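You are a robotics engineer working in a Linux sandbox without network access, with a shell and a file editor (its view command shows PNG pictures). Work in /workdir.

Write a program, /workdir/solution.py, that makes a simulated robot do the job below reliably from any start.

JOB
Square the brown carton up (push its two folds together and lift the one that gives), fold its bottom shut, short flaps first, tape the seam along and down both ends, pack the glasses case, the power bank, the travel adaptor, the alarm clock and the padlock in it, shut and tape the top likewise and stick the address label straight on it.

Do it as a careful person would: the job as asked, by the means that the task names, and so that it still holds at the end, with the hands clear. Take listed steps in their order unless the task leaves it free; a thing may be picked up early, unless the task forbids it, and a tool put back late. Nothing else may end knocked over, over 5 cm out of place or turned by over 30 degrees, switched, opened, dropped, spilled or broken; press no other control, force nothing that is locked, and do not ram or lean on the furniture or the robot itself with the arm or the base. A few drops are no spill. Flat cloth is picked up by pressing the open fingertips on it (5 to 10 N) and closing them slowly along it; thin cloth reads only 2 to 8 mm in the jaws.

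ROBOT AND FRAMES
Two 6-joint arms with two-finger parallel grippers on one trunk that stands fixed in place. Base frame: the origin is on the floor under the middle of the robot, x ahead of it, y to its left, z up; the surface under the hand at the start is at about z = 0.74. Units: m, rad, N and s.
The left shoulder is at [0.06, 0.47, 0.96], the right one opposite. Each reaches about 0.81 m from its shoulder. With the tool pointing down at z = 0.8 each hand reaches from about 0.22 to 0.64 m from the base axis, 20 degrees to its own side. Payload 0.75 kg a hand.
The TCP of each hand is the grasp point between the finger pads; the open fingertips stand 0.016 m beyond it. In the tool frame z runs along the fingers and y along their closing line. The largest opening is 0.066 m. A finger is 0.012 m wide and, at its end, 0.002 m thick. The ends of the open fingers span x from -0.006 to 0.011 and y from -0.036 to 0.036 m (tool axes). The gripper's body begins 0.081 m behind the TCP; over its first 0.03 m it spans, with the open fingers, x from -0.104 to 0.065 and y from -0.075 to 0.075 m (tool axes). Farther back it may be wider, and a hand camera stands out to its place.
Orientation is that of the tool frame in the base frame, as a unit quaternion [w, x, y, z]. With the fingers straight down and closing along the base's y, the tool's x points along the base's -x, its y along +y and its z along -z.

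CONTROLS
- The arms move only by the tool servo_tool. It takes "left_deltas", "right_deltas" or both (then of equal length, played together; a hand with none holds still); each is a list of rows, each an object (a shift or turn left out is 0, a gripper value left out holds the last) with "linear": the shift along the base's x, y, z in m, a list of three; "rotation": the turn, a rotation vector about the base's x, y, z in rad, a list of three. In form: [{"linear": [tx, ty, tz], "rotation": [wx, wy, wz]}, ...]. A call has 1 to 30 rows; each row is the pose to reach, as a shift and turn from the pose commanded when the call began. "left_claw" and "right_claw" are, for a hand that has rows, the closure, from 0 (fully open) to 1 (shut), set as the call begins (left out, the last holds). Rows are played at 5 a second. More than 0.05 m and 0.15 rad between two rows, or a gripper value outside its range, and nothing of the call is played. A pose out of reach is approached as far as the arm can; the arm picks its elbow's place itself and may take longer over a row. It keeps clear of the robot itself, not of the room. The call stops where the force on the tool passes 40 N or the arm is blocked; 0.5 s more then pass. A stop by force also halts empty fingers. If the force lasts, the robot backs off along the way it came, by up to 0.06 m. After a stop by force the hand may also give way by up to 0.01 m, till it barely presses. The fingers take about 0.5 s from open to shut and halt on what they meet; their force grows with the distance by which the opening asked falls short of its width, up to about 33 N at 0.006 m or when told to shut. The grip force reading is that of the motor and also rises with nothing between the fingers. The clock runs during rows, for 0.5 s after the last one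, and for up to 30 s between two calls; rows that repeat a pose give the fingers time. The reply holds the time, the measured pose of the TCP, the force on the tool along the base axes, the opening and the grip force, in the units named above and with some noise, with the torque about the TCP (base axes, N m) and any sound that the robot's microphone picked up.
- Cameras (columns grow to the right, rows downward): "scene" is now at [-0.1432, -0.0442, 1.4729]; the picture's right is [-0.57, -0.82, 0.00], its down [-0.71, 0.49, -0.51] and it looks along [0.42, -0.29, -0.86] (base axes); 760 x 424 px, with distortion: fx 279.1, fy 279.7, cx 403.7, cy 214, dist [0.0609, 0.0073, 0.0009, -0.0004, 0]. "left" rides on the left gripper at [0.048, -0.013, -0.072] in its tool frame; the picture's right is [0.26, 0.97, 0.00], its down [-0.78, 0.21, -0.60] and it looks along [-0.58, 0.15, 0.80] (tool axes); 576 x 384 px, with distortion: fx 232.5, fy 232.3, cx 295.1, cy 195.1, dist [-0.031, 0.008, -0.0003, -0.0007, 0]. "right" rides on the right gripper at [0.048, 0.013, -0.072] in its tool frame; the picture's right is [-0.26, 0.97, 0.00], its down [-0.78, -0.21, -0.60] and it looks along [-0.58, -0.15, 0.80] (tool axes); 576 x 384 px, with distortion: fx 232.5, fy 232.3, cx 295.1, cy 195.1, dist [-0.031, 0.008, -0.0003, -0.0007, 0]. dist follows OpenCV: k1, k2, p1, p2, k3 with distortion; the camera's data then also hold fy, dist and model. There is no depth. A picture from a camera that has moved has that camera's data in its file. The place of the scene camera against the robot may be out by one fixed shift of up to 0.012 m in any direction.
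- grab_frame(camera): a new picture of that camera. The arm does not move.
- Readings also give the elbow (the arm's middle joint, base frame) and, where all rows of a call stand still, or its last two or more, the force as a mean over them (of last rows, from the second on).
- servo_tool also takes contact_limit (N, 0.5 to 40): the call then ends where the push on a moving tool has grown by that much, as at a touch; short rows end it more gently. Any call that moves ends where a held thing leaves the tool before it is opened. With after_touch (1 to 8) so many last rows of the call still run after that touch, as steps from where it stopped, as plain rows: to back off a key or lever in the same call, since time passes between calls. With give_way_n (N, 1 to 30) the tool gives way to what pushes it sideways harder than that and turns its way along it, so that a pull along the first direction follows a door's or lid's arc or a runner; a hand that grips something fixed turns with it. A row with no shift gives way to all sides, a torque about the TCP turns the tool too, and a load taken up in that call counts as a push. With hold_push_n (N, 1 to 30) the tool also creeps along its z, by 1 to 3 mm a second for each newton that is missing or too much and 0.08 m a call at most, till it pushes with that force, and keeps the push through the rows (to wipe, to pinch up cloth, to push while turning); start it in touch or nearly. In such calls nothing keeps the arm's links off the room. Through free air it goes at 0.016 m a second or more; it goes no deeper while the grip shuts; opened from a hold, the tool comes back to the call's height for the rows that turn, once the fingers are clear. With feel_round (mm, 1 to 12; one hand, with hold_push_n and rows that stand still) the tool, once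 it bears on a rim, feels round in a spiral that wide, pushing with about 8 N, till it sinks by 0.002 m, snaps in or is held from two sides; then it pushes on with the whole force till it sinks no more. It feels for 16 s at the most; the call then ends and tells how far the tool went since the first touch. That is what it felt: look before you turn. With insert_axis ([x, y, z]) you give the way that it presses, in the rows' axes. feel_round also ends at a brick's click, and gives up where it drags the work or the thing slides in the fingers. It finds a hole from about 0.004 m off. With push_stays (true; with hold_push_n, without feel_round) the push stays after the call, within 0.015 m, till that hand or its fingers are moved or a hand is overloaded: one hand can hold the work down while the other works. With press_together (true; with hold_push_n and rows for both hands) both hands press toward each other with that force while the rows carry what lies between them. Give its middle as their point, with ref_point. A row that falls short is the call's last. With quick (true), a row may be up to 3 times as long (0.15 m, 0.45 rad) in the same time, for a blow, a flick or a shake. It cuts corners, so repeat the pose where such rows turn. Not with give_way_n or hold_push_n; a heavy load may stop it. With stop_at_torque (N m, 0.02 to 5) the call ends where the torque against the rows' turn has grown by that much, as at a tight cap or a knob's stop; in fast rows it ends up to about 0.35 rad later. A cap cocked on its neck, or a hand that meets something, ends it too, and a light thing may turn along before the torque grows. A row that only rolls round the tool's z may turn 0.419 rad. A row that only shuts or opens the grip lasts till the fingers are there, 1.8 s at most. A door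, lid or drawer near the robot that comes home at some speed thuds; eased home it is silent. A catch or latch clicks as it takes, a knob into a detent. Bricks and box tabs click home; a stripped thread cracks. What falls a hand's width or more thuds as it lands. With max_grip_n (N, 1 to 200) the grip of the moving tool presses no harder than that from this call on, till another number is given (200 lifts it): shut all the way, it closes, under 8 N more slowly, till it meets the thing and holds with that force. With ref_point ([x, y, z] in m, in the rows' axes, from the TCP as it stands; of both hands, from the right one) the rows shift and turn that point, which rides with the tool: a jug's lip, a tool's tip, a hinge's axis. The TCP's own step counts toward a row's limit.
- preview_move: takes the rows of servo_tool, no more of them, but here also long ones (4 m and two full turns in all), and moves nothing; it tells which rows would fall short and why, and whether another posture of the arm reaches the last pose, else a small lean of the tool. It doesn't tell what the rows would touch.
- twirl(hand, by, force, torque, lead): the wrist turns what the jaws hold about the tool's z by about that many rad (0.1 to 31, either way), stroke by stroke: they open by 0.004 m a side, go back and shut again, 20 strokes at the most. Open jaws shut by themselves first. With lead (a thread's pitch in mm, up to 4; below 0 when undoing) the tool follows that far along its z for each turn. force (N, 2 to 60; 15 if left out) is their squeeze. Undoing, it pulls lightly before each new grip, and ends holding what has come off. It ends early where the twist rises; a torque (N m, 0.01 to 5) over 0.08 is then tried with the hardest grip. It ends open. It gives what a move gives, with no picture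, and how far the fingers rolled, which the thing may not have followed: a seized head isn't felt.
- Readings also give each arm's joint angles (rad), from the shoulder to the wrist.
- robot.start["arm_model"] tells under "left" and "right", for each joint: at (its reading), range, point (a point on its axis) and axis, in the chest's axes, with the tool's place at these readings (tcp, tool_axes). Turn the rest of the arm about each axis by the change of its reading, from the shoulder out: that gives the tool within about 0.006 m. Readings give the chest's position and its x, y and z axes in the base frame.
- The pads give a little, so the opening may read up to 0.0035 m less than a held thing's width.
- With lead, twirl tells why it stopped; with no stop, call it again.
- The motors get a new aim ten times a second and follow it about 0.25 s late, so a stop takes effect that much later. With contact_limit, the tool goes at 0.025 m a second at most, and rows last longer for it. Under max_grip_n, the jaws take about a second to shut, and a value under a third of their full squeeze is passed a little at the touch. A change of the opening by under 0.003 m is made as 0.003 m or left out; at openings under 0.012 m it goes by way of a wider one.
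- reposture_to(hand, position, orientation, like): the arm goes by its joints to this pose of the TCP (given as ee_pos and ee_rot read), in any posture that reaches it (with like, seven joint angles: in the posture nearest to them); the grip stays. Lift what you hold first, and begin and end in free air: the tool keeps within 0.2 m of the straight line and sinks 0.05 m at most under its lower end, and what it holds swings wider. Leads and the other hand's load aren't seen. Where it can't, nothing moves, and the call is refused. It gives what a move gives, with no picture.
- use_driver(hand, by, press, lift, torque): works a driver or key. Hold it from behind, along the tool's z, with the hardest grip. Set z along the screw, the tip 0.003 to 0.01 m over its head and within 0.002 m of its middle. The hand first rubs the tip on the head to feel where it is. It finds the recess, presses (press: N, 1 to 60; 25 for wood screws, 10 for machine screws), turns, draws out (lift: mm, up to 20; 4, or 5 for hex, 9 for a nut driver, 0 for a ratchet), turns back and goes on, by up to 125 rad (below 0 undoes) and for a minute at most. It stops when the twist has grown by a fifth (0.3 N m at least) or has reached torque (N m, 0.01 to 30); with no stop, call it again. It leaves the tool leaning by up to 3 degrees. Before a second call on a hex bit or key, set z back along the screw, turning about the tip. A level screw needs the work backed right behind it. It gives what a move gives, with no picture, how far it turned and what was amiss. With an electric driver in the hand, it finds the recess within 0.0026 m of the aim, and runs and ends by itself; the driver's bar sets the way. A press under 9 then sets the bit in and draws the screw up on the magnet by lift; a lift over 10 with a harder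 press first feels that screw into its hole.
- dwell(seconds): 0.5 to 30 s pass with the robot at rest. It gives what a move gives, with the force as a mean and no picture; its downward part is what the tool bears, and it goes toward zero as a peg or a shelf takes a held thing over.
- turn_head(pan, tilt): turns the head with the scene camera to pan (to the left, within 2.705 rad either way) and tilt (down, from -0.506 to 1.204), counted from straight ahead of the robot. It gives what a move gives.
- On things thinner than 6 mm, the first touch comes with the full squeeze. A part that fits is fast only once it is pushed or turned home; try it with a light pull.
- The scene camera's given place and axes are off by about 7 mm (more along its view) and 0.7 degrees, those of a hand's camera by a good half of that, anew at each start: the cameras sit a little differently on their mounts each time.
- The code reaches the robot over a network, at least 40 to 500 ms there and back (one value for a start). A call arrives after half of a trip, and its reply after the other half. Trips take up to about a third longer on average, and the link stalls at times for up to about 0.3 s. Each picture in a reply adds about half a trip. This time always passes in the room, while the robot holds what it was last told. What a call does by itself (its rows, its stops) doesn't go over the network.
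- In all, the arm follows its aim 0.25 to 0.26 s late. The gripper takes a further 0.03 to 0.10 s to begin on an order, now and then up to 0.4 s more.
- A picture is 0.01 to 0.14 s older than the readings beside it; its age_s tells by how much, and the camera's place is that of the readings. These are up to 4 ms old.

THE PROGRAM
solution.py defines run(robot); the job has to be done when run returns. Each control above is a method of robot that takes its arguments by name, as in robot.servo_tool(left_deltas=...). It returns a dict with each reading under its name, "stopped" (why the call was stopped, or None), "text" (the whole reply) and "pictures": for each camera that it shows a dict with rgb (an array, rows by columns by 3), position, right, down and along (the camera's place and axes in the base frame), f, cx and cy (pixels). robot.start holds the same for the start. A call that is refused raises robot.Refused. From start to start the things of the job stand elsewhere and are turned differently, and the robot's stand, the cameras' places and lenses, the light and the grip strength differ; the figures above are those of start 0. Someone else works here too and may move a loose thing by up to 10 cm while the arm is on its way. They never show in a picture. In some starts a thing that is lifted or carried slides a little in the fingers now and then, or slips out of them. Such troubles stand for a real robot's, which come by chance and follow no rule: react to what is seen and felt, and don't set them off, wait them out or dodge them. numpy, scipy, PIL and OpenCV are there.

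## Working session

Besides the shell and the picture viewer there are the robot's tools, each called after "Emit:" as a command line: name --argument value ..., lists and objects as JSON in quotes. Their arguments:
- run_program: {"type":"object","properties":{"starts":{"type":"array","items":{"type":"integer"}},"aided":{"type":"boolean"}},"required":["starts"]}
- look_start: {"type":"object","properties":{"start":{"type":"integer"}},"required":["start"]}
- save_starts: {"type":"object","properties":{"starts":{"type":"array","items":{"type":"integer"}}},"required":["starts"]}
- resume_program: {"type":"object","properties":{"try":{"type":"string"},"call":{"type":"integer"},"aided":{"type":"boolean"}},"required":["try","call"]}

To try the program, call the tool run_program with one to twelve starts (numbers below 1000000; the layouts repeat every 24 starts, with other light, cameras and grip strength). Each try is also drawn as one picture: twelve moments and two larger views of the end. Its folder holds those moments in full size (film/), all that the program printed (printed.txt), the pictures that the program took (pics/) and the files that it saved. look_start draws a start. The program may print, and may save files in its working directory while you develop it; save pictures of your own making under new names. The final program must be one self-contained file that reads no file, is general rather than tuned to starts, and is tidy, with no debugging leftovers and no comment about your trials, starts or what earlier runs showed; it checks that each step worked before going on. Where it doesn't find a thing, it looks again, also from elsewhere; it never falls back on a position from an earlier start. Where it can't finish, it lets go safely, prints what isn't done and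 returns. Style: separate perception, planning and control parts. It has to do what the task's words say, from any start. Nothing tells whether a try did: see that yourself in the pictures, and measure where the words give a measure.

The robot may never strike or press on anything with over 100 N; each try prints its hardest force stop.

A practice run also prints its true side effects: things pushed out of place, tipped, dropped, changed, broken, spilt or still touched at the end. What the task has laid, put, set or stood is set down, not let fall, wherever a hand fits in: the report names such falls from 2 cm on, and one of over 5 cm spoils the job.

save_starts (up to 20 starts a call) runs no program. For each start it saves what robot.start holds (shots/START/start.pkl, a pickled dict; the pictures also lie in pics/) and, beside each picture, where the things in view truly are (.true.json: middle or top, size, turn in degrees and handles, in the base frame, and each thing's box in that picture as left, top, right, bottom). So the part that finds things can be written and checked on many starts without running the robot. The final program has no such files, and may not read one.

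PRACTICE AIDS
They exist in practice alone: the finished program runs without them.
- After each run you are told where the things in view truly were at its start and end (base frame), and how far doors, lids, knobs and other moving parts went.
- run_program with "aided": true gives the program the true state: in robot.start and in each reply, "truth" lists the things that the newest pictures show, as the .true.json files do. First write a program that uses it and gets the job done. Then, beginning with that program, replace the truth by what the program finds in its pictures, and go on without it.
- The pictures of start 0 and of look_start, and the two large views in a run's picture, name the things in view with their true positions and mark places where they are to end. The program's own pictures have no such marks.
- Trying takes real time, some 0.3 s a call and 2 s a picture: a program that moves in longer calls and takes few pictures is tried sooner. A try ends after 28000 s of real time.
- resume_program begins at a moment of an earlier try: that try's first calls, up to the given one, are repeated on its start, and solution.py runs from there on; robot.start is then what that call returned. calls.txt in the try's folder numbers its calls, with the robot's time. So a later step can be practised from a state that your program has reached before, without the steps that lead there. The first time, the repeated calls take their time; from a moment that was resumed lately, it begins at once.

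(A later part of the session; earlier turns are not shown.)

```bash
cd /workdir && cat src/65_gun.py src/60_job.py src/66_taping.py
```

```text
# ======================================================================== the job: handling the tape gun

class GunHandling(Shutting):
    """Takes the tape gun and puts it back, also after it has slipped out of the fingers."""

    def __init__(self, robot):
        super().__init__(robot)
        self.gun_home = None           # where the gun was taken from, until it is seen to lie there again

    def take_gun(self):
        rig, bench, arm = self.rig, self.bench, self.rig.right
        frame = bench.find('gun', bench.look())
        if frame is None:
            raise Trouble('the tape gun is not to be seen')
        bench.note('gun', frame)
        rig.travel('right', frame.pose(at_gun(back=0.08)), [frame.pose(at_gun())], claw=0)
        rig.move(0.08, right=frame.pose(at_gun(back=0.06)))
        seen = bench.find('gun', bench.look('right'), frame)
        if seen is None or frame.gap(seen)[0] > 0.02 or frame.gap(seen)[1] > 10:
            raise Trouble('the tape gun is not where it was')
        grasp = seen.pose(at_gun())
        rig.move(0.05, right=[seen.pose(at_gun(back=0.03)), grasp])
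        rig.grip('right', 1, 6, max_grip_n=200)
        if not 0.014 < arm.opening < 0.028:
            raise Trouble('the fingers missed the tape gun')
        hand = gun_in_hand(GUN_DROOP)
        arm.load, arm.held = (GUN_MASS, (GUN_CENTRE - GUN_GRIP) @ hand), gun_balls()
        arm.push_point = (ROLLER - GUN_GRIP) @ hand
        self.gun_home = self.gun_home or seen
        arm.taken = 'gun', self.gun_home, from_above(self.gun_home.pose(at_gun(GUN_DROOP)))
        bench.note('gun', None)
        rig.move(0.06, right=shifted(grasp, 0.06 * Z))

    def swing_gun(self, goal):
        """Turn the gun round where a slip would let it fall only a little way, and onto its right side."""
        for posture in plan_swing(self.rig.right.posture, goal, self.rig.gap('right'), self.bench.table):
            self.rig.travel('right', posture, margin=0.015)

    def set_down(self, side, name, frame, way):
        if name == 'gun':
            self.swing_gun(way[0])
        super().set_down(side, name, frame, way)

    def pick_up_gun(self):
        """Lift the fallen gun by its handle, so lightly that it turns and hangs, and lay it down the right way."""
        rig, bench, arm = self.rig, self.bench, self.rig.right
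        frame, rest, blocks = bench.places['gun'], bench.gun_rest, bench.blocks('gun', 'gun handle')
        x, (above, _, grasp, *lift) = plan_pickup(frame, rest, blocks)
        way = laying_gun(x, grasp[1][:, 1] @ frame.R @ GUN_RESTS[rest][0])
        spot = plan_gun_spot(way, self.gun_home, bench.table, blocks)
        rig.travel('right', above, [grasp, *lift], claw=0, margin=0.015)
        succeeds(rig.move, 0.03, contact_limit=14, right=grasp)
        rig.grip('right', 1, 7, max_grip_n=12)
        if not 0.014 < arm.opening < 0.045:
            raise Trouble('the fingers missed the tape gun')
        arm.taken, arm.load = ('gun', frame, from_above(grasp)), (GUN_MASS, ZERO)
        bench.note('gun', None)
        rig.move(0.06, right=lift)
        rig.grip('right', 1, max_grip_n=200)
        arm.taken, arm.held, bench.gun_rest = ('gun', spot, spot.poses(way)), hanging_balls(x), 'side'
        self.set_down('right', *arm.taken)

    def gun_is_home(self):
        distance, angle = self.bench.places['gun'].gap(self.gun_home)
        return self.bench.gun_rest == 'side' and distance < 0.03 and angle < 18

    def return_gun(self):
        """See that the gun lies where it was taken from; after a slip, take it there."""
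        bench = self.bench
        for _ in range(5):
            if self.gun_home is None:
                return
            self.relocate('gun')
            if not self.gun_is_home():
                self.seek('gun', self.look_closer('right', bench.places['gun'].at(-0.02, 0, GUN_Z), Z, (0.26, 0.4), 28))
            way = bench.places['gun'].poses([at_gun(back=0.08), at_gun(), shifted(at_gun(), 0.06 * Z)])
            if self.gun_is_home():
                self.gun_home = None
            elif bench.gun_rest == 'side' and min(rate_motion('right', way, bench.blocks('gun', 'gun handle'))) > 0.3:
                self.take_gun()
                self.set_down('right', *self.rig.right.taken)
            else:
                self.pick_up_gun()
        raise Trouble('the tape gun does not get back to its place')
# ======================================================================== the job: getting ready, moving things

def succeeds(step, *arguments, **options):
    with suppress(Trouble):
        step(*arguments, **options)
        return True
    return False


class Preparation:
    """The first steps: look round, calibrate, and make room for the carton."""

    def __init__(self, robot):
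        self.rig = Rig(robot)
        self.bench = Bench(self.rig)
        self.plan = {}                 # for each stage of the work, the stage and its site
        self.misses = dict.fromkeys(ITEMS, 0)      # how often in a row the taking of each item was begun in vain

    @property
    def carton(self):
        return self.bench.places['carton']

    def attempt(self, step, *arguments, tries=5):
        """Do a step; after trouble, let go and do it again. Every step begins by looking at how things stand."""
        for _ in range(tries):
            try:
                return step(*arguments)
            except Failure:
                raise
            except Exception as trouble:
                print(f'{step.__name__}: {trouble}')
                self.let_go()
        raise Failure(f'{step.__name__} does not succeed')

    def repeat(self, step, *arguments):
        """Attempt a step that moves an item, for as long as it finds one to move."""
        if all(self.attempt(step, *arguments, tries=7) for _ in range(5 * len(ITEMS))):
            raise Failure('the items do not get to their places')

    def let_go(self):
        """Stop pushing, put back what the hands hold and take them clear."""
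        for _ in range(4):
            succeeds(self.rig.press, left=ZERO, right=ZERO)
            free = [side for side in SIDES if succeeds(self.free_hand, side)]
            if [side for side in free if succeeds(self.park, side)] == list(SIDES):
                return
        raise Failure('the hands do not get clear')

    def park(self, side):
        self.withdraw(side)
        self.rig.reposture(side, AWAY)

    def free_hand(self, side):
        arm = self.rig.arms[side]
        if arm.opening < 0.008:
            arm.empty()
        if arm.taken:
            self.set_down(side, *arm.taken)
        else:
            self.rig.grip(side, closure_for(arm.opening + 0.013), max_grip_n=200)
            succeeds(self.rig.back_off, side)

    def give_up(self):
        """Lower what could not be put back until it rests on something, and let go of it there."""
        for side, arm in self.rig.arms.items():
            if arm.taken:
                lowered = shifted(arm.aim, (arm.taken[2][-1][0] - arm.aim[0]) * Z)
                succeeds(self.rig.move, 0.03, contact_limit=12, **{side: lowered})
                arm.empty()
        with suppress(Failure):
            self.let_go()

    def withdraw(self, *sides):
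        """Take the hands out of the scene camera's view."""
        for side in sides or SIDES:
            self.rig.travel(side, AWAY, claw=0)

    def look_round(self):
        rig, bench = self.rig, self.bench
        rig.blocks.update(unknown=Block(BASE, (0, 2), (-2, 2), (0, 0.84)),
                          card=Block(BASE, (0.66, 2), (-2, 2), (0, 1.02)))
        for side, arm in rig.arms.items():
            rig.reposture(side, arm.posture - vec(0, 0.08, 0, 0, 0, 0))
        self.withdraw()
        for pan, tilt in ((-0.25, 0.85), (0.1, 0.95), (-0.6, 0.9), (-0.25, 0.85)):
            rig.call('turn_head', pan=pan, tilt=tilt)
            view = bench.look()
            if bench.table is None:
                bench.table = find_table(view)
            missing = bench.survey(view)
            if not missing and pan == -0.25:
                del rig.blocks['unknown']
                return
        raise Trouble('not found: ' + ', '.join(missing))

    def calibrate(self):
        rig, bench = self.rig, self.bench
        scene = bench.look()
        bench.survey(scene)
        items = np.mean([bench.places[name].at(0, 0, TABLE_Z) for name in ITEMS], 0)
        targets = {'left': (items + self.carton.at(0, 0.1, TABLE_Z)) / 2, 'right': self.carton.at(0, 0, TABLE_Z)}
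        rig.blocks['unknown'] = Block(BASE, (0, 2), (-2, 2), (0, 0.82))
        hands = {side: [] for side in SIDES}
        for side in SIDES:
            for posture in calibration_postures(rig.look(side), targets[side], bench.blocks()):
                rig.travel(side, posture)
                hands[side].append(rig.look(side))
            self.withdraw(side)
        del rig.blocks['unknown']
        if not bench.calibrate(scene, hands):
            raise Trouble('the cameras do not agree')
        bench.survey(bench.look())
        self.plan = plan_sites(bench.table, bench.fixed_blocks(), self.carton, bench.places['label'])

    def look_closer(self, side, target, facing, distances, slant=57):
        """A hand camera's picture of a point on a surface that faces this way."""
        rig = self.rig
        rig.travel(side, viewing_postures(rig.look(side), target, facing, distances, self.bench.blocks(), slant)[0])
        view = self.bench.look(side)
        self.withdraw(side)
        return view

    def seek(self, name, view):
        """Note where a thing lies on the table. If the overview does not show it, the hands' cameras look round."""
        bench = self.bench
        for side, x, y in ((None, 0, 0), ('right', 0.55, -0.45), ('left', 0.55, 0.1), ('right', 0.4, -0.8)):
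            frame = bench.refind(name, self.look_closer(side, vec(x, y, TABLE_Z), Z, (0.3, 0.45), 35) if side else view)
            if frame and self.rig.blocks['carton'].distance(frame.at(0, 0, TABLE_Z + 0.08)) > 0:
                return bench.note(name, frame)
        raise Trouble(f'the {name} is not to be seen')

    def relocate(self, *names):
        """Look for things with the arms out of the way."""
        self.withdraw()
        view = self.bench.look()
        for name in names:
            self.seek(name, view)

    def home_in(self, side, name, hold):
        """Bring a hand over an item, guided by its camera; gives the item's frame."""
        rig, bench, frame = self.rig, self.bench, self.bench.places[name]
        symmetry = 360 / len(holds(name, True))
        rig.travel(side, frame.pose(grasping(*hold[:3], 0, 0.07)), [frame.pose(grasping(*hold))], claw=0)
        for look in range(4):
            seen = bench.find(name, bench.look(side), frame)
            if seen is None and (look or self.misses[name] > 1):
                break
            if seen is None:
                raise Trouble(f'the {name} is not under the hand')
            seen = Frame(seen.x, seen.y, frame.yaw + wrap(seen.yaw - frame.yaw, symmetry))
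            bench.note(name, seen)
            (distance, angle), frame = frame.gap(seen), seen
            if distance > 0.03 or angle > 35:
                raise Trouble(f'the {name} is not where it was')
            if look and distance < 0.005 and angle < 6:
                break
            rig.move(**{side: frame.pose(grasping(*hold[:3], 0, 0.055))},
                     claws={side: closure_for(ITEMS[name].width + 0.018)})
        return frame

    def take(self, side, name, hold):
        """Grasp an item and lift it a little."""
        rig, arm = self.rig, self.rig.arms[side]
        self.misses[name] += 1
        frame = self.home_in(side, name, hold)
        grasp = frame.pose(grasping(*hold))
        rig.move(0.05, **{side: frame.pose(grasping(*hold, 0.04))})
        grasp = shifted(grasp, np.clip(arm.aim[0] - arm.pose[0], -0.005, (0.005, 0.005, 0)))
        rig.move(0.05, **{side: grasp})
        if arm.pose[0][2] > grasp[0][2] + 0.014:
            raise Trouble(f'the fingers do not get down beside the {name}')
        rig.grip(side, 1, 5, max_grip_n=200)
        if not ITEMS[name].width - 0.018 < arm.opening < MAX_OPENING - 0.003:
            raise Trouble(f'the fingers missed the {name}')
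        self.misses[name] = 0
        block = item_block(name, frame)
        along = block.centre[0] + vec(-1, 0, 1) * (block.half[0] - 0.02)
        points = frame.world(np.outer(along, X) + (TABLE_Z + 0.025) * Z)
        arm.held = np.c_[(points - grasp[0]) @ grasp[1], np.full(3, 0.025)]
        arm.taken = name, frame, from_above(grasp)
        self.bench.note(name, None)
        rig.move(0.08, **{side: shifted(grasp, 0.055 * Z)})

    def release(self, side):
        arm = self.rig.arms[side]
        if arm.opening < 0.008:
            raise Trouble(f'the {arm.taken[0]} slipped out')
        self.rig.grip(side, closure_for(arm.opening + 0.016))
        arm.empty()

    def set_down(self, side, name, frame, way):
        """Put what a hand holds on the table."""
        self.rig.travel(side, way[0], way[1:], margin=0.01)
        self.rig.move(0.06, **{side: way[1:]})
        self.release(side)
        self.bench.note(name, frame)
        self.rig.move(0.1, **{side: shifted(way[-1], 0.06 * unit(Z - way[-1][1][:, 2]))})

    def carry(self, name, wanted, by_stages=True):
        """Bring an item to one of the spots that are wanted, or at least to the other hand; whether there was a way."""
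        bench = self.bench
        if self.nudge(name):
            return True
        move = plan_move(name, bench.places[name], wanted, bench.in_view(), bench.table, bench.blocks(*ITEMS),
                         bench.loose_blocks(name), by_stages)
        if move:
            self.withdraw(SIDES[move.side == 'left'])
            self.take(move.side, name, move.hold)
            self.set_down(move.side, name, move.spot, from_above(move.spot.pose(grasping(*move.hold))))
        return bool(move)

    def nudge(self, name):
        """Push an item that is hard to grasp, or was missed twice, to a better place; whether that was done."""
        rig, bench = self.rig, self.bench
        frame, fixed, loose = bench.places[name], bench.blocks(*ITEMS), bench.loose_blocks(name)
        ease = -0.4 if self.misses[name] > 1 else ease_of_taking(name, frame, fixed, loose)
        plan = ease < 0.1 and plan_push(name, frame, bench.table, fixed, loose, ease + 0.4)
        if plan:
            _, side, (above, start, end), downward = plan
            self.misses[name] = 0
            self.withdraw(SIDES[side == 'left'])
            rig.travel(side, above, [start, end], claw=1, margin=0.015)
            rig.move(0.04, **{side: start})
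            rig.press(**{side: -downward * Z})
            rig.arms[side].push = downward * (0.5 * unit(end[0] - start[0]) - Z)
            rig.move(0.04, **{side: end})
            rig.press(**{side: ZERO})
            rig.move(0.06, **{side: shifted(end, 0.01 * unit(start[0] - end[0]) + 0.05 * Z)})
        return bool(plan)

    def for_packing(self, name, spots, carton):
        """Which spots let the right hand take an item for packing while the carton stands open in this frame."""
        blocks = self.bench.blocks('carton', name) + [open_carton_block(carton)]
        return rate_holds('right', name, holds(name, True), spots, self.bench.table, blocks) > 0.7

    def flat_slide(self):
        return plan_flat_slide(self.carton, self.plan['square'][1], self.bench.table, self.bench.fixed_blocks())

    def make_room(self):
        """Move the items that lie where the carton or the arms will pass."""
        swept = [stage.swept(site) for stage, site in self.plan.values()]
        swept += [np.c_[frame.world(FLAT_PRINT), np.full(len(FLAT_PRINT), 0.01)]
                  for frames, _ in self.flat_slide() for frame in frames]
        self.repeat(self.clear_next, np.concatenate(swept + [gun_stage().swept(self.bench.places['gun'])]))

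    def clear_next(self, swept):
        """Move the easiest of the items that lie in the way or that the carton would cut off; whether there was one."""
        self.relocate(*ITEMS)
        places, fixed = self.bench.places, self.bench.fixed_blocks()
        later = fixed + [open_carton_block(self.plan['pack'][1])]
        to_push = [name for name in ITEMS if ease_of_taking(name, places[name], fixed, []) < 0.1]
        swept = np.vstack([swept] + [np.r_[places[name].at(0, 0, TABLE_Z), 0.12] for name in to_push])
        in_the_way = [name for name in ITEMS if not out_of_the_way(name, places[name].numbers[None], swept)[0]
                      or ease_of_taking(name, places[name], later, []) < 0.2]
        if in_the_way and not any(self.put_aside(name, swept) for name in self.easiest_first(in_the_way)):
            raise Trouble('there is no way to move the ' + ', '.join(in_the_way))
        return bool(in_the_way)

    def put_aside(self, name, swept):
        """Carry an item out of the way, if possible to where it can be packed from; whether there was a way."""
        by_left = rate_holds('left', name, plain_holds(name), SPOTS, self.bench.table, self.bench.blocks(name)) > 0.7
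        wanted = np.maximum(3.0 * by_left, 4.0 * self.for_packing(name, SPOTS, self.plan['pack'][1]))
        wanted *= self.bench.in_view(open_carton_block(self.plan['pack'][1]))
        return self.carry(name, wanted * out_of_the_way(name, SPOTS, swept + (0, 0, 0, 0.01)))

    def easiest_first(self, names):
        """Among items that are as easy to take, those on the left come first, since the others are handed across."""
        places, fixed = self.bench.places, self.bench.blocks(*ITEMS)
        ease = {name: ease_of_taking(name, places[name], fixed, self.bench.loose_blocks(name)) for name in names}
        return sorted(names, key=lambda name: -places[name].y - ease[name])


# ======================================================================== the job: taping an end

HAND_OVER = 9                                      # the place of the seam at which the left hand makes way for the gun
Line = namedtuple('Line', 'frame top')             # the seam, placed as the hand with the gun has to aim for it


class Taping(GunHandling):
    """Tapes the seam while the left hand holds the flaps down."""

    def sight(self, top):
        """Rest the roller on the near flap and see how it stands to the seam."""
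        rig, arm, beside = self.rig, self.rig.right, self.carton.moved(w=-0.04)
        above = beside.pose(taping(-0.1, 0.05, 15, top))
        self.swing_gun(above)
        rig.travel('right', above, self.carton.poses(taping_way(top)), margin=0.015)
        arm.push = -3.5 * Z
        rig.move(0.03, right=beside.pose(taping(-0.1, 0.01, 15, top)))
        view, (p, R) = self.bench.look(), arm.pose
        felt = p + R @ arm.push_point
        seam, roller = find_seam(view, self.carton, top), find_roller(view, felt, R @ gun_in_hand(GUN_DROOP).T, top)
        arm.push = ZERO
        rig.move(0.06, right=beside.pose(taping(-0.1, 0.04, 15, top)))
        if roller is None:
            raise Trouble('the roller is not to be made out')
        self.bench.note('carton', seam, standing_carton(seam, top, SHUT))
        error = felt - roller
        return Line(Frame(*(seam.origin + error)[:2], seam.yaw), top + error[2])

    def roll(self, line, steps):
        """Take the roller through steps; the left hand pushes the other way, so that the carton stays."""
        rig = self.rig
        for u, height, tilt, along, up in steps:
            rig.right.push = along * line.frame.U + up * Z
            rig.left.push = rig.left.push * Z - 0.7 * along * line.frame.U
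            rig.move(0.03 if along or up else 0.05, 0.4, right=line.frame.pose(taping(u, height, tilt, line.top)),
                     left=rig.left.aim)

    def stick(self, line, place, tries):
        """Press the tape on at a place, if need be harder and a little aside; tells whether it was heard to unwind."""
        for aside, harder in ((0, 1), (0, 1.35), (0.007, 1.3), (-0.007, 1.3), (0.013, 1.3), (-0.013, 1.3))[:tries]:
            trial = Line(line.frame.moved(w=aside), line.top)
            if aside:
                self.roll(trial, [place * (1, 1, 1, -0.3, -0.3)])
            self.roll(trial, [place * (1, 1, 1, harder, harder)])
            if self.rig.heard('rip'):
                return True
        return False

    def make_way(self, top):
        """Shift the left hand to the carton's far left corner, out of the gun's way."""
        rig = self.rig
        rig.press(left=ZERO)
        rig.move(0.06, left=shifted(rig.left.aim, 0.025 * Z + 0.02 * self.carton.U))
        rig.move(0.06, claws={'left': 0.8}, left=self.carton.poses([anchoring(top, 0.02), anchoring(top)]))
        rig.press(3, left=-12 * Z)

    def lay_strip(self, line, top, numbers):
        """Lay one strip of tape over these places of the seam, and cut it off."""
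        taken = []
        self.rig.sounds.clear()
        for number in numbers:
            if len(taken) == number == HAND_OVER and not any(taken[2:]):
                raise Trouble('the tape does not take')
            if number == max(HAND_OVER, numbers[0]):
                self.make_way(top)
            self.roll(line, TAPE_LEADS.get(number, ()) if taken else tape_lead(number))
            taken_along = number in (1, len(SEAM) - 1) and taken and taken[-1]
            taken.append(self.stick(line, TAPE_PLACES[number], 4 if taken_along or sum(taken) > 3 else 6))
        self.roll(line, tape_cut(numbers[-1]))

    def find_bare(self, top):
        """The places of the shut carton's seam that have no tape; the right hand looks at the wall on its side."""
        frame, scene = self.carton, self.bench.look()
        hand = self.look_closer('right', frame.at(0, -HALF_U, top - 0.02), -frame.U, (0.18, 0.3))
        return [number for number in range(len(SEAM))
                if not shows_tape(hand if number < 2 else scene, frame, top, number)]

    def tape_shut(self, top, stage):
        """Hold the flaps shut and tape them, then go over whatever the pictures show bare."""
        rig = self.rig
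        for passes_left in reversed(range(4)):
            self.withdraw()
            near, _, far, _ = self.find_standing(top, FOLDED, SHUT)
            bare = range(len(SEAM)) if min(near, far) < 75 else self.find_bare(top)
            if not bare:
                return
            if not passes_left:
                raise Trouble('the seam stays partly bare')
            self.return_gun()
            self.hold_shut(top, stage)
            self.take_gun()
            line = self.sight(top)
            for strip in np.split(bare, 1 + np.flatnonzero(np.diff(bare) > 1)):
                self.lay_strip(line, top, strip)
            rig.press(left=ZERO)
            rig.move(0.06, left=shifted(rig.left.aim, 0.04 * Z + 0.06 * self.carton.U))
            self.set_down('right', *rig.right.taken)
```

```bash
cd /workdir && grep -n "def plan_swing" -A32 src/*.py; grep -n "def plan_pickup" -A40 src/*.py; cat dev/drops; cat src/55_bench.py
```

```text
src/46_moving_items.py:156:def plan_swing(now, goal, gap, table):
src/46_moving_items.py-157-    """Two postures between which the upright right hand turns the gun to a goal's heading, low and off the edge."""
src/46_moving_items.py-158-    _, R = stacked([forward('right', now), goal])
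src/46_moving_items.py-159-    across = R[..., 1] * (1, 1, 0) / norm(R[:, :2, 1], axis=1, keepdims=True)
src/46_moving_items.py-160-    if across[0] @ across[1] > cos(50):
src/46_moving_items.py-161-        return []
src/46_moving_items.py-162-    points = level_grid((0.3, 0.61), (-0.88, -0.45), (TABLE_Z + 0.205), 0.025).reshape(-1, 1, 3)
src/46_moving_items.py-163-    pairs = inverse('right', points, np.stack([np.cross(Z, across), across, [-Z, -Z]], -1))
src/46_moving_items.py-164-    ends = np.where(pairs[..., 0, 4:5] > 0, pairs[..., 0, :], pairs[..., 1, :])
src/46_moving_items.py-165-    free, middle = gap(np.linspace(ends[:, 0], ends[:, 1], 15)).min(0), (table[0] + 0.23, -0.66)
src/46_moving_items.py-166-    merit = np.minimum(np.minimum(joint_room(ends) / 0.1, free / 0.02), 1) - norm(points[:, 0, :2] - middle, axis=1)
src/46_moving_items.py-167-    return ends[merit.argmax()] if merit.max() > 0 else []
src/46_moving_items.py-168-
src/46_moving_items.py-169-
src/46_moving_items.py-170-# ======================================================================== planning: where to look from
src/46_moving_items.py-171-
src/46_moving_items.py-172-JOINT_WEIGHTS = vec(1, 2, 2, 1, 1, 0.4)
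src/46_moving_items.py-173-
src/46_moving_items.py-174-
src/46_moving_items.py-175-def viewing_postures(view, target, facing, distances, blocks, slant=57):
src/46_moving_items.py-176-    """Postures in which the hand camera that took this view sees a point of a surface that faces this way."""
src/46_moving_items.py-177-    p0, R0 = forward(view.side, view.reading)
src/46_moving_items.py-178-    eye, ray = R0.T @ (view.told[0] - p0), R0.T @ view.told[1] @ unit(vec(0, -0.15, 1))
src/46_moving_items.py-179-    limits = np.c_[(-180, 5, -180, distances[0]), (180, 100, 180, distances[1])]
src/46_moving_items.py-180-    head, pitch, roll, distance = np.random.default_rng(1).uniform(*limits.T, (6000, 4)).T
src/46_moving_items.py-181-    R = about(2, rad(head)) @ about(1, rad(90 + pitch)) @ about(2, rad(roll))
src/46_moving_items.py-182-    p = target - (R @ ray) * distance[:, None] - R @ eye
src/46_moving_items.py-183-    keep = (p[:, 2] > 0.89) & (p[:, 2] < 1.1) & (p[:, 0] > 0.25) & (R @ ray @ facing < -cos(slant))
src/46_moving_items.py-184-    keep &= in_sight(target, p + R @ eye, [block for block in blocks if block.distance(target) > 0.03])
src/46_moving_items.py-185-    q = inverse(view.side, p[keep], R[keep]).reshape(-1, 6)
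src/46_moving_items.py-186-    q = q[(slack(q[:, None]) > 0.2) & (clearance(view.side, q, hand_balls(), blocks) > 0.04)]
src/46_moving_items.py-187-    if not len(q):
src/46_moving_items.py-188-        raise Trouble(f'the {view.side} camera gets no good view')
src/46_moving_items.py:117:def plan_pickup(frame, rest, blocks):
src/46_moving_items.py-118-    """Where along its handle the fallen gun is taken, and the right hand's way there and up until the gun hangs."""
src/46_moving_items.py-119-    def hold_option(x, *hold):
src/46_moving_items.py-120-        way = frame.poses(on_handle(rest, x, *hold, back) for back in (0.07, 0.035, 0))
src/46_moving_items.py-121-        rating = min(1, *rate_motion('right', way, blocks + [gun_blocks(frame, rest)['gun']]))
src/46_moving_items.py-122-        return rating - awkwardness((*hold, 0)) / 2, x, way
src/46_moving_items.py-123-
src/46_moving_items.py-124-    def with_lift(rating, x, way):
src/46_moving_items.py-125-        (start, _), share = way[-1], np.linspace(0, 1, 11)[1:, None]
src/46_moving_items.py-126-        ends = level_grid((0.26, 0.58), (-0.9, -0.05), TABLE_Z + hanging_length(x) + 0.04, 0.04).reshape(-1, 1, 1, 3)
src/46_moving_items.py-127-        bends = 0.09 * np.array([ZERO, X, -X, Y, -Y])[:, None]
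src/46_moving_items.py-128-        p = (start + share * (ends - start) + 4 * share * (1 - share) * bends).reshape(-1, len(share), 3)
src/46_moving_items.py-129-        _, R = stacked(between(way[-1], (start, tool(heading(way[-1][1][:, 1]) - 90, 90)), share[:, 0]))
src/46_moving_items.py-130-        before = stacked(way)
src/46_moving_items.py-131-        room, paths = best_postures('right', np.concatenate([np.tile(before[0], (len(p), 1, 1)), p], 1),
src/46_moving_items.py-132-                                    np.r_[before[1], R])
src/46_moving_items.py-133-        dragged = np.min([block.distance(p * (1, 1, 0) + GUN_Z * Z) for block in blocks], 0)
src/46_moving_items.py-134-        merit = (np.minimum(np.minimum(room / 0.15, clearance('right', paths, hand_balls(), blocks).min(1) / 0.015), 1)
src/46_moving_items.py-135-                 + np.minimum(dragged, 0.09)[:, 1:].mean(1) / 0.03 + np.minimum(dragged[:, -1] - 0.09, 0) / 0.03
src/46_moving_items.py-136-                 - norm(np.diff(p, axis=1), axis=-1).sum(1))
src/46_moving_items.py-137-        return rating + merit.max(), x, way + list(zip(p[merit.argmax()], R))
src/46_moving_items.py-138-
src/46_moving_items.py-139-    options = [hold_option(*hold)
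src/46_moving_items.py-140-               for hold in product((-0.125, -0.09), (0, 180), (90, 70, 50, 110, 130), (0, -14, 14, -28, 28))]
src/46_moving_items.py-141-    options = sorted((option for option in options if option[0] > -1), key=lambda option: -option[0])[:8]
src/46_moving_items.py-142-    if not options:
src/46_moving_items.py-143-        raise Trouble('the tape gun lies out of reach')
src/46_moving_items.py-144-    return max((with_lift(*option) for option in options), key=lambda option: option[0])[1:]
src/46_moving_items.py-145-
src/46_moving_items.py-146-
src/46_moving_items.py-147-def plan_gun_spot(way, home, table, blocks):
src/46_moving_items.py-148-    """A frame, near the gun's own, in which it can be laid down by this way and then be taken as usual."""
src/46_moving_items.py-149-    stage = gun_stage() + Stage([('right', way)], np.zeros((0, 3)), ())
src/46_moving_items.py-150-    grid = product(np.arange(0.36, 0.68, 0.02), np.arange(-0.9, -0.35, 0.03), range(-60, 61, 15))
src/46_moving_items.py-151-    spots = np.array([home.numbers, *grid])
src/46_moving_items.py-152-    merit = np.minimum(stage.rate(spots, table, blocks, -9), 1) - norm((spots - home.numbers) * (1, 1, 0.002), axis=1)
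src/46_moving_items.py-153-    return Frame(*spots[merit.argmax()])
src/46_moving_items.py-154-
src/46_moving_items.py-155-
src/46_moving_items.py-156-def plan_swing(now, goal, gap, table):
src/46_moving_items.py-157-    """Two postures between which the upright right hand turns the gun to a goal's heading, low and off the edge."""
#!/bin/bash
printf "import sys; sys.path.insert(0,'/workdir/dev')\nfrom core import *\ndef run(robot): drops(robot,$1)\n" > /workdir/solution.py
# ======================================================================== what is known of the bench

class Bench:
    """Keeps track of the table and the things on it from pictures, and tells the rig what is in its way."""

    def __init__(self, rig):
        self.rig = rig
        self.tints = {}                # how each camera renders the table top
        self.table = None
        self.overview = None           # the scene camera's latest picture
        self.places = {}               # the frames of the carton, the gun, the label and the items on the table
        self.gun_rest = 'side'

    def look(self, camera='scene'):
        view = self.rig.look(camera)
        if camera not in self.tints:
            self.tints[camera] = table_colour([view])
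        view.table_colour = self.tints[camera]
        if camera == 'scene':
            self.overview = view
        return view

    def note(self, name, frame, solids=None):
        """Record where a thing is; None if it has left the table. The carton's size comes from its solids."""
        if name == 'carton':
            blocks = {name: block_round(frame, frame.local(np.concatenate(solids)))}
        else:
            shape = {'gun': partial(gun_blocks, rest=self.gun_rest), 'label': lambda f: {'feeder': feeder_block(f)}}
            blocks = shape.get(name, lambda f: {name: item_block(name, f)})(frame or BASE)
        self.places[name] = frame
        self.rig.blocks.update(blocks)
        if frame is None:
            for key in blocks:
                del self.rig.blocks[key]

    def blocks(self, *without):
        return ROBOT_BODY + [block for name, block in self.rig.blocks.items() if name not in ('table', *without)]

    def fixed_blocks(self):
        return self.blocks('carton', *ITEMS)

    def loose_blocks(self, without):
        return [block for name, block in self.rig.blocks.items() if name in ITEMS and name != without]

    def area(self, near=None, reach=0.14):
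        """The part of the table that is searched: all in front of the card, or what lies round a frame."""
        whole = vec(self.table[0] + 0.005, 0.78, self.table[2] + 0.01, self.table[3] - 0.005)
        if near is None:
            return whole
        square = vec(near.x - reach, near.x + reach, near.y - reach, near.y + reach)
        return np.clip(square, whole[[0, 0, 2, 2]], whole[[1, 1, 3, 3]])

    def find(self, name, view, near=None):
        if name == 'carton':
            return find_flat_carton(view, self.table, near)
        if name == 'gun':
            return find_gun(view, self.area(near, 0.3))
        if name == 'label':
            return find_label(view, LABEL_Z, self.area(near, 0.2))
        cover = [block for key, block in self.rig.blocks.items() if key in ('feeder', 'card') and view.side is None]
        return find_item(view, name, self.area(near, 0.11 + ITEMS[name].length / 2), cover)

    def refind(self, name, view):
        """Look for a thing, first round its last place. That was seen from closer by, so it stands if it is near."""
        last = self.places[name]
        if name == 'gun':
            frame, self.gun_rest = find_fallen_gun(view, self.area())
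            return frame
        frame = self.find(name, view, last) or self.find(name, view)
        return last if frame and last and name in ITEMS and frame.gap(last)[0] < 0.025 else frame

    def in_view(self, *blocks):
        """Which of SPOTS the scene camera sees, past the robot, the feeder, the carton and these blocks."""
        view, blocks = self.overview, [self.rig.blocks['feeder'], self.rig.blocks['carton'], *blocks]
        points = SPOTS * (1, 1, 0) + (TABLE_Z + 0.015) * Z + 0.025 * np.array([X, -X, Y, -Y])[:, None]
        return (in_sight(view.position, points, blocks) & ~view.shows(is_dark, points)).all(0)

    def survey(self, view):
        """Note everything in a picture of the bench as it is set out; gives the names of what it does not show."""
        for name in ('carton', 'gun', 'label', *ITEMS):
            frame = self.find(name, view)
            if frame:
                self.note(name, frame, lying_carton(frame, 2))
            if frame and name == 'label':
                self.rig.blocks['card'] = find_card(view, self.table, frame) or self.rig.blocks['card']
        return [name for name in ('carton', 'gun', 'label', *ITEMS) if name not in self.places]

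    def calibrate(self, scene, hands):
        """Correct the arms and cameras by these pictures; whether the result agrees with them."""
        for side, views in hands.items():
            self.tints[side] = table_colour(views)
            for view in views:
                view.table_colour = self.tints[side]
        things = {name: (self.places[name], item_solid(name)[None], ITEM_LOOKS[name][0], is_dark) for name in ITEMS}
        things['label'] = self.places['label'], label_solid(LABEL_Z)[None], is_label, is_purple
        things['carton'] = self.places['carton'], np.array(lying_carton(BASE, 2)), is_board, is_dark
        calibration = Calibration(scene, hands, self.table, things)
        if calibration.solve() < 0.65:
            return False
        self.table, self.rig.scene_error = calibration.values['table'], calibration.values['scene']
        for side in hands:
            self.rig.arms[side].recalibrate(calibration.values[side, 'offsets'], calibration.values[side, 'mount'])
        return True

    def fit_carton(self, shape, guesses, spread):
        """Fit shape(frame, *rest) from each guess (x, y, yaw, *rest), note the best fit and give its rest."""
        def solids(values):
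            return shape(Frame(*values[:3]), *values[3:])

        def best_of(starts):
            fits = [fit([view], solids, start, spread, is_board, (16, 10, 6, 3, 2)) for start in starts]
            return max(fits, key=lambda result: coverage(view, solids(result[0])) + 200 * result[1])

        view = self.look()
        values, share = best_of(guesses)
        if share < 0.5:
            likeliest = sorted(guesses, key=lambda guess: -coverage(view, solids(guess)))[:4]
            values, share = best_of([values] + [slid_over(view, solids, guess) for guess in likeliest])
        if share < 0.25:
            raise Trouble('the carton is not to be made out')
        self.note('carton', Frame(*values[:3]), solids(values))
        return values[3:]
```

```bash
cd /workdir && cat dev/core.py | head -220; ls runs | tail -30
```

```text
"dev access to the src parts, with logging and resume"
import glob,os,sys,pickle,time
import numpy as np
np.set_printoptions(precision=4,suppress=True,linewidth=160)
for _f in sorted(glob.glob('/workdir/src/*.py')): exec(compile(open(_f).read(),_f,'exec'))
exec(compile(open('/workdir/dev/hooks.py').read(),'/workdir/dev/hooks.py','exec'))
135_start2020
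135_start2021
135_start2022
135_start2023
136_start2021
137_start2021
138_start2023
139_start3000
139_start3002
139_start3005
139_start3007
139_start3012
139_start3015
139_start3016
139_start3023
140_start4020
140_start4021
140_start4022
140_start4023
140_start4024
140_start4025
140_start4026
140_start4027
140_start4028
140_start4029
140_start4030
140_start4031
141_start4020
141_start4027
142_start4027
```

```bash
cd /workdir && cat dev/hooks.py; cat runs/140_start4027/printed.txt; cat runs/140_start4025/printed.txt; ls runs/141_start4027
```

```text
import os,sys,glob,pickle,time
class Dev: n=0; truth={}; clock=0; quiet=False; job=None
_call=Rig.call
def _logged(s,control,**a):
    Dev.n+=1; r=_call(s,control,**a); Dev.clock=r.get('clock',Dev.clock)
    for t in r.get('truth',[]): Dev.truth[t['name']]=dict(t,n=Dev.n)
    if control in('servo_tool','reposture_to'):
        for k in SIDES:
            if k+'_deltas' in a or a.get('hand')==k:
                h=s.arms[k]; p,R=h.pose; dp,dR=h.aim
                print(f"[{Dev.n} t={Dev.clock:.0f}] {k[0]} p={p.round(3)} e={((p-dp)*1000).round().astype(int)} re={deg(rotvec_of(R@dR.T)).round().astype(int)} f={np.round(r[k+'_wrist_force']).astype(int)} op={h.opening}")
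    for l in r['text'].split('\n'):
        if l.startswith(('heard','stopped')) or 'leant' in l or 'out of reach' in l: print('   >>',Dev.n,l[:150])
    if control=='grab_frame':
        c=a['camera']; os.makedirs('my',exist_ok=True); p=r['pictures'][c]; name=f'my/{Dev.n:03d}_{c}'; cv2.imwrite(name+'.png',p['rgb'][:,:,::-1])
        pickle.dump({'pic':{k:v for k,v in p.items() if k!='rgb'},'truth':r.get('truth'),'arms':{k:dict(s.arms[k].__dict__) for k in SIDES},'scene_error':s.scene_error},open(name+'.pkl','wb'))
    return r
Rig.call=_logged
def save(rig):
    os.makedirs('st',exist_ok=True); rb=rig.robot; rig.robot=None
    pickle.dump((Dev.job or rig,Dev.n,Dev.truth),open(f'st/{Dev.n}.pk','wb')); rig.robot=rb
def _saving(f):
    def g(s,*a,**k):
        try: return f(s,*a,**k)
        finally: save(s)
    return g
for _n in('play','reposture','wait'): setattr(Rig,_n,_saving(getattr(Rig,_n)))
def flaps(*only):
    out=[]; o2=[]
    for n,t in Dev.truth.items():
        if t['n']!=Dev.n: continue
        if 'now' in t:
            if abs(t['now'])>0.5: out.append(f"{n.replace('brown carton ','').replace(' flap','').replace(' wall','').replace(' bottom','B').replace(' top','T')}={t['now']:g}")
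        elif n=='brown carton' or any(o in n for o in only) or ('tape' in n and 'gun' not in n): o2.append(f"{n.split()[-1]} {t.get('centre',t.get('top'))} yaw {t.get('yaw')} tilt {t.get('tilt')}")
    print('    T',' '.join(sorted(out)),'|','; '.join(o2))
def see(rig,c='scene',*only):
    rig.call('grab_frame',camera=c); flaps(*only); save(rig)
def begin(robot,state=None):
    sys.stdout=open('log.txt','w',buffering=1); rig=Rig(robot)
    if state:
        f=glob.glob(f"/workdir/runs/{state[0]:03d}_*{state[2] if len(state)>2 else str()}/st/{state[1]}.pk*")[0]; d=pickle.load(open(f,'rb'))
        if f.endswith('pk'):
            o,Dev.n,Dev.truth=d; getattr(o,'rig',o).robot=robot; return o
        Dev.n,Dev.truth=d['n'],d['truth']
        for k,h in rig.arms.items(): e=d[k]; h.offsets=e['off']; h.commanded=e['cp'],e['cR']; h.posture=e['dq']; h.direction=e['dir']; h.reading=e['q']; h.read_position=e['rp']; h.opening=e['open']
        rig.right.mount=np.r_[rad([-0.41,-0.37,0.13]),0.0047,0.0001,-0.0033]; rig.left.mount=np.r_[rad([-0.14,-0.25,0.33]),0,-0.0003,0.0044]
    return rig
def errs(j):
    o=[]
    for k,f in j.bench.places.items():
        t=Dev.truth.get({'label':'address label','carton':'brown carton left wall','gun':'tape gun'}.get(k,k))
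        if t and f and k!='carton':
            c=f.moved(w=0.0135*(k=='padlock')); o.append(f"{k.split()[-1][:4]} {((c.origin-t['centre'])[:2]*1000).round().astype(int)} {wrap(f.yaw-t['yaw'],90):.0f}")
    print('ERR',Dev.n,'; '.join(o))
_solve=Calibration.solve
def _s(s):
    r=_solve(s); print('CAL share',round(r,2)); return r
Calibration.solve=_s
_plan_move=plan_move
def plan_move(name,*a):
    c=_plan_move(name,*a); print('MOVE',name,c and (c.side,c.hold,c.spot)); return c
def ctruth():
    T=Dev.truth; o={}
    for k,t in T.items():
        if 'now' in t and t['n']>=Dev.n-1: o[k.replace('brown carton ','').replace(' flap','').replace(' wall','').replace(' bottom','B').replace(' top','T')]=t['now']
    t=T.get('brown carton'); s=f"{t['centre']} yaw {t['yaw']+90:.1f} tilt {t.get('tilt')}" if t and t['n']>=Dev.n-1 else ''
    return s+' '+' '.join(f'{k}={v:g}' for k,v in o.items() if abs(v)>0.5)
_fc=Bench.fit_carton
def _fit(s,*a,**k):
    r=_fc(s,*a,**k); print('FIT',Dev.n,s.places['carton'],np.round(r,1),'| T',ctruth()); return r
Bench.fit_carton=_fit
def steps(robot,cls,todo,state=None):
    import traceback
    j=begin(robot,state)
    if state: j.__class__=cls
    else: j=cls(robot)
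    Dev.job=j
    try:
        for s in todo:
            print('STEP',getattr(s,'__name__',s),Dev.n); save(j.rig)
            if isinstance(s,str): j.attempt(getattr(j,s))
            else: s(j)
        print('DONE',Dev.n); save(j.rig)
    except Exception: print('FAILED',Dev.n,''.join(traceback.format_exc().splitlines(True)[-12:]))
Dev.watch=None
def _watching(f):
    def g(s,*a,**k):
        r=f(s,*a,**k)
        if Dev.watch:
            for c in Dev.watch: s.call('grab_frame',camera=c)
            print('  T',ctruth())
        return r
    return g
Rig.move=_watching(Rig.move); Rig.wait=_watching(Rig.wait)
def watch(*c):
    def f(j): Dev.watch=c
    return f
def fin(j): Dev.watch=None; j.withdraw(); j.rig.call('grab_frame',camera='scene'); print('  T',ctruth())

def gtruth(j):
    T=Dev.truth; t=T.get('red tape gun'); b=T.get('brown carton inside') 
    if not t or t['n']!=Dev.n or not j.rig.right.taken: return ''
    p,R=j.rig.right.pose; G=R@gun_in_hand(GUN_DROOP).T
    c=vec(*t['centre']); a=unit(c-vec(*t['handles'][0])); Gt=spin(np.cross(unit(G@vec(0.0939,0.0179,0)),a))@G; rt=c+Gt@ROLLER
    F=Frame(*b['top'][:2],wrap(b['yaw']+90,180)) if b and b['n']==Dev.n else j.carton
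    return f"roller {(F.local(rt)*1000).round()} box {F} z {b['top'][2] if b else 0} {'' if b and b['n']==Dev.n else 'old'}"
_w2=Rig.move
def _mv(s,*a,**k):
    r=_w2(s,*a,**k)
    if Dev.watch and Dev.job.rig.right.taken and Dev.job.rig.right.taken[0]=='gun': print('  G',gtruth(Dev.job))
    return r
Rig.move=_mv

def whole(robot,state=None,first=0,last=99,extra={}):
    "the whole job, or steps first..last after a resume"
    import traceback
    j=begin(robot,state)
    if state: j.__class__=Labelling
    else: j=Labelling(robot)
    Dev.job=j; t0=time.process_time()
    try:
        for k,(what,*step) in list(enumerate(job_steps(j)))[first:last+1]:
            print('STEP',k,what,Dev.n,'t=%.0f cpu=%.0f'%(Dev.clock,time.process_time()-t0)); save(j.rig); Dev.watch=extra.get(k)
            j.attempt(*step)
        print('DONE',Dev.n,'t=%.0f cpu=%.0f'%(Dev.clock,time.process_time()-t0)); save(j.rig)
    except Exception: print('FAILED',Dev.n,''.join(traceback.format_exc().splitlines(True)[-12:]))

_lg=Preparation.let_go
def _let(s):
    import traceback
    e=sys.exc_info()
    if e[0]: print('WHERE',Dev.n,e[0].__name__,' '.join(f'{f.name}:{f.lineno}' for f in traceback.extract_tb(e[2]) if '/src/' in f.filename))
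    return _lg(s)
Preparation.let_go=_let
_si=Taping.sight
def _sight(s,top):
    r=_si(s,top); print('SIGHT',s.carton,((r.frame.origin-s.carton.origin)@s.carton.R*1000).round()[:2],round((r.top-top)*1000)); return r
Taping.sight=_sight
_st=Taping.stick
def _stick(s,line,place,tries):
    n=Dev.n; r=_st(s,line,place,tries)
    if Dev.n-n>1 or not r: print('STUCK',round(place[0],3),round(place[1],3),f'x{Dev.n-n}','' if r else 'NO')
    return r
Taping.stick=_stick
_fb=Taping.find_bare
def _bare(s,top):
    r=_fb(s,top); print('BARE',r); return r
Taping.find_bare=_bare
_pp=plan_push
def plan_push(name,f,*a):
    r=_pp(name,f,*a); print('PUSH',Dev.n,name,f,round(a[-1]-0.4,1),r and (r.side,(r.poses[2][0]-r.poses[1][0]).round(3),r.downward,round(float(deg(np.arcsin(-0.9999*r.poses[1][1][2,2])))))); return r
Bench.gun_rest='side'
def gun_truth(t):
    c,h=vec(*t['centre']),vec(*t['handles'][0]); d=c-h; tilt=t.get('tilt',0)
    rest='side' if tilt<30 else 'wrong side' if tilt>150 else 'edge' if d[2]>0.024 else 'back'
    m=GUN_RESTS[rest][0]@vec(0.0939,0.0179,0)
    return Frame(*c[:2],heading(d)-heading(m)),rest
_rf=Bench.refind
def _refind(s,name,view):
    r=_rf(s,name,view)
    t=Dev.truth.get('red tape gun')
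    if name=='gun' and t: 
        f,rest=gun_truth(t); print('GUN',Dev.n,view.side,r,s.gun_rest,'| T',f,rest,t['centre'][2],t['handles'][0][2],t.get('tilt'),'' if t['n']==Dev.n else 'old')
        if getattr(Dev,'gun_aid',0) and t['n']==Dev.n and (rest!=s.gun_rest or r is None or r.gap(f)[0]>0.03 or r.gap(f)[1]>15):
            r,s.gun_rest=place([view],resting_gun(rest,gun_solids()),f,is_gun,reaches=(14,8,4,2))[0],rest; print('GUN fixed',r)
    return r
Bench.refind=_refind
def drops(robot,state,count=6,seed=0,top=HIGH_TOP,watch=None,aid=0,peek=0):
    "let the gun go at random points of its way, and recover"
    import traceback
    j=begin(robot,state); j.__class__=Labelling; Dev.job=j; rig=j.rig; rng=np.random.default_rng(seed); Dev.gun_aid=aid
    try:
        for k in range(count):
            j.attempt(j.return_gun); j.withdraw(); j.find_standing(top,SHUT,FOLDED); j.take_gun()
            above=j.carton.moved(w=-0.04).pose(taping(rng.choice((-0.1,-0.1,-0.05)),rng.choice((0.05,0.1)),rng.uniform(0,15),top))
            legs=list(plan_swing(rig.right.posture,above,rig.gap('right'),j.bench.table))
            last=best_postures('right',*stacked([above]),legs[-1] if legs else rig.right.posture)[1][0]
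            n=rng.choice((1,2,2,2)) if legs else 0
            for q in legs[:n]: rig.travel('right',q,margin=0.015)
            path=paced('right',plan_route('right',rig.right.posture,(legs+[last])[n],rig.gap('right'),0.015),0.6); m=rng.integers(2,len(path)-1)
            print('STEP',k,'drop',Dev.n,'t=0',n,m,len(path)); rig.play({'right':path[:m-1]})
            try: rig.play({'right':path[m-1:m+3]},{'right':0})
            except Trouble: pass
            rig.right.empty(); save(rig)
            for _ in range(peek): see(rig,'scene','gun')
            if peek>1: return
            j.let_go(); Dev.watch=watch
            j.attempt(j.return_gun,tries=2); Dev.watch=None
        print('DONE',Dev.n); save(rig)
    except Exception: print('FAILED',Dev.n,''.join(traceback.format_exc().splitlines(True)[-12:]))
def _get(s):
    if '_jpg' not in s.__dict__: s._jpg=cv2.imencode('.jpg',s.rgb.astype(np.uint8),[cv2.IMWRITE_JPEG_QUALITY,92])[1]
    return dict(s.__dict__,rgb=None)
def _set(s,d):
    s.__dict__.update(d)
    if s.rgb is None: s.rgb=cv2.imdecode(s._jpg,1).astype(np.float32)
View.__getstate__=_get; View.__setstate__=_set
def _gunlog(f):
    def g(s,*a,**k):
        try: return f(s,*a,**k)
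        finally:
            if getattr(Dev,'gunwatch',0):
                s.call('grab_frame',camera='scene'); t=Dev.truth.get('red tape gun')
                if t and t['n']==Dev.n: print('  GT',Dev.n,t['centre'],'h',t['handles'][0],'tilt',t.get('tilt'),'tcp',s.right.pose[0].round(3),'op',s.right.opening)
    return g
Rig.move=_gunlog(Rig.move); Rig.grip=_gunlog(Rig.grip)
def recover(robot,state,tries=1,watch=1):
    import traceback
    j=begin(robot,state); j.__class__=Labelling; Dev.job=j
    try:
        j.let_go(); Dev.gunwatch=watch
        for k in range(tries):
            try: j.return_gun(); break
            except Trouble as e: print('return_gun:',e); Dev.gunwatch=0; j.let_go()
        print('DONE',Dev.n); save(j.rig)
    except Exception: print('FAILED',Dev.n,''.join(traceback.format_exc().splitlines(True)[-12:]))

class Enough(BaseException): pass
def tape1(robot,state,step=7,cams=('right',),passes=1,calls=60):
    "one pass of taping with the truth of the roller printed"
    ls=Taping.lay_strip; si=Taping.sight; left=[passes]; st=Taping.stick; n0=[0]
    def sight(s,top):
        if not left[0]: raise Enough
        left[0]-=1; r=si(s,top); Dev.watch=cams; n0[0]=Dev.n; print('LINE',r.frame,round(r.top,4)); return r
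    def stick(s,line,place,tries):
        if Dev.n-n0[0]>calls*(1+len(cams)): raise Enough
        print('PLACE',place.round(3),'w',round(line.frame.local(s.carton.origin)[0]*1000)); return st(s,line,place,tries)
    sd=GunHandling.set_down
    def set_down(s,*a): Dev.watch=None; return sd(s,*a)
    Taping.sight,Taping.stick,GunHandling.set_down=sight,stick,set_down
    with suppress(Enough): whole(robot,state,step,step)
def adopt(robot,state,n,then='recover',**k):
    "go on in a try of the real build, with the knowledge from a dev try on the same start"
    j=begin(robot,state); j.__class__=Labelling; Dev.job=j; Dev.n=n
    for a in j.rig.arms.values(): a.read(robot.start); a.empty(); a.settle()
    save(j.rig); import traceback
    try:
        j.let_go(); Dev.gunwatch=k.get('watch',1)
        for i in range(k.get('tries',2)):
            try: j.return_gun(); break
            except Trouble as e: print('return_gun:',e); Dev.gunwatch=0; j.let_go()
        print('DONE',Dev.n); save(j.rig)
    except Exception: print('FAILED',Dev.n,''.join(traceback.format_exc().splitlines(True)[-12:]))
clear_next: stopped in row 1 (right hand): the held thing left the tool; the commanded pose is now the measured one
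tape_shut: stopped in row 24 (right hand): the held thing left the tool; the commanded pose is now the measured one
tape_shut: the fingers missed the tape gun
tape_shut: the gun is not to be seen
tape_shut: the gun is not to be seen
tape_shut: the fingers missed the tape gun
Not done: tape the top, stick the label on, put the tape gun back
tape_shut: stopped in row 12 (right hand): the held thing left the tool; the commanded pose is now the measured one
tape_shut: stopped in row 15 (right hand): the held thing left the tool; the commanded pose is now the measured one
Done.
calls.txt
film
film.png
log.txt
my
pics
printed.txt
solution.py
st
```

```bash
cd /workdir && grep -n "STEP\|DONE" runs/141_start4027/log.txt runs/141_start4020/log.txt; ls runs/126_start9/st | sort -n | tail -400 | head -5; dev/drops '(126,731,"start9"),8,21,top=LOW_TOP,aid=0'; cat solution.py
```

```text
runs/141_start4027/log.txt:1:STEP 0 find the things 0 t=0 cpu=0
runs/141_start4027/log.txt:6:STEP 1 calibrate 6 t=10 cpu=2
runs/141_start4027/log.txt:32:STEP 2 make room 48 t=148 cpu=36
runs/141_start4027/log.txt:91:STEP 3 slide the flat carton into reach 115 t=344 cpu=66
runs/141_start4027/log.txt:102:STEP 4 square the carton up 127 t=369 cpu=66
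runs/141_start4027/log.txt:143:STEP 5 stand it up 156 t=464 cpu=71
runs/141_start4027/log.txt:174:STEP 6 fold the bottom 176 t=517 cpu=72
runs/141_start4027/log.txt:237:STEP 7 tape the bottom 231 t=661 cpu=75
runs/141_start4027/log.txt:396:STEP 8 check the tape gun 336 t=922 cpu=79
runs/141_start4027/log.txt:400:STEP 9 turn the carton over 339 t=924 cpu=80
runs/141_start4027/log.txt:469:STEP 10 pack the items 384 t=1020 cpu=82
runs/141_start4027/log.txt:603:STEP 11 fold the top 534 t=1305 cpu=90
runs/141_start4027/log.txt:696:STEP 12 tape the top 608 t=1492 cpu=94
runs/141_start4027/log.txt:856:STEP 13 stick the label on 714 t=1753 cpu=98
runs/141_start4027/log.txt:957:STEP 14 put the tape gun back 809 t=1944 cpu=100
runs/141_start4027/log.txt:961:DONE 812 t=1948 cpu=102
runs/141_start4020/log.txt:1:STEP 0 find the things 0 t=0 cpu=0
runs/141_start4020/log.txt:6:STEP 1 calibrate 6 t=8 cpu=2
runs/141_start4020/log.txt:38:STEP 2 make room 51 t=143 cpu=30
runs/141_start4020/log.txt:123:STEP 3 slide the flat carton into reach 138 t=340 cpu=62
runs/141_start4020/log.txt:148:STEP 4 square the carton up 160 t=390 cpu=63
runs/141_start4020/log.txt:189:STEP 5 stand it up 189 t=477 cpu=68
runs/141_start4020/log.txt:220:STEP 6 fold the bottom 209 t=524 cpu=69
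runs/141_start4020/log.txt:283:STEP 7 tape the bottom 264 t=654 cpu=72
runs/141_start4020/log.txt:442:STEP 8 check the tape gun 369 t=886 cpu=76
runs/141_start4020/log.txt:446:STEP 9 turn the carton over 372 t=887 cpu=77
runs/141_start4020/log.txt:515:STEP 10 pack the items 417 t=973 cpu=79
runs/141_start4020/log.txt:689:STEP 11 fold the top 611 t=1316 cpu=93
runs/141_start4020/log.txt:782:STEP 12 tape the top 685 t=1484 cpu=97
runs/141_start4020/log.txt:942:STEP 13 stick the label on 791 t=1718 cpu=102
runs/141_start4020/log.txt:1159:STEP 14 put the tape gun back 958 t=2048 cpu=108
runs/141_start4020/log.txt:1163:DONE 961 t=2050 cpu=109
349.pk
350.pk
351.pk
352.pk
353.pk
import sys; sys.path.insert(0,'/workdir/dev')
from core import *
def run(robot): drops(robot,(126,731,"start9"),8,21,top=LOW_TOP,aid=0)
```

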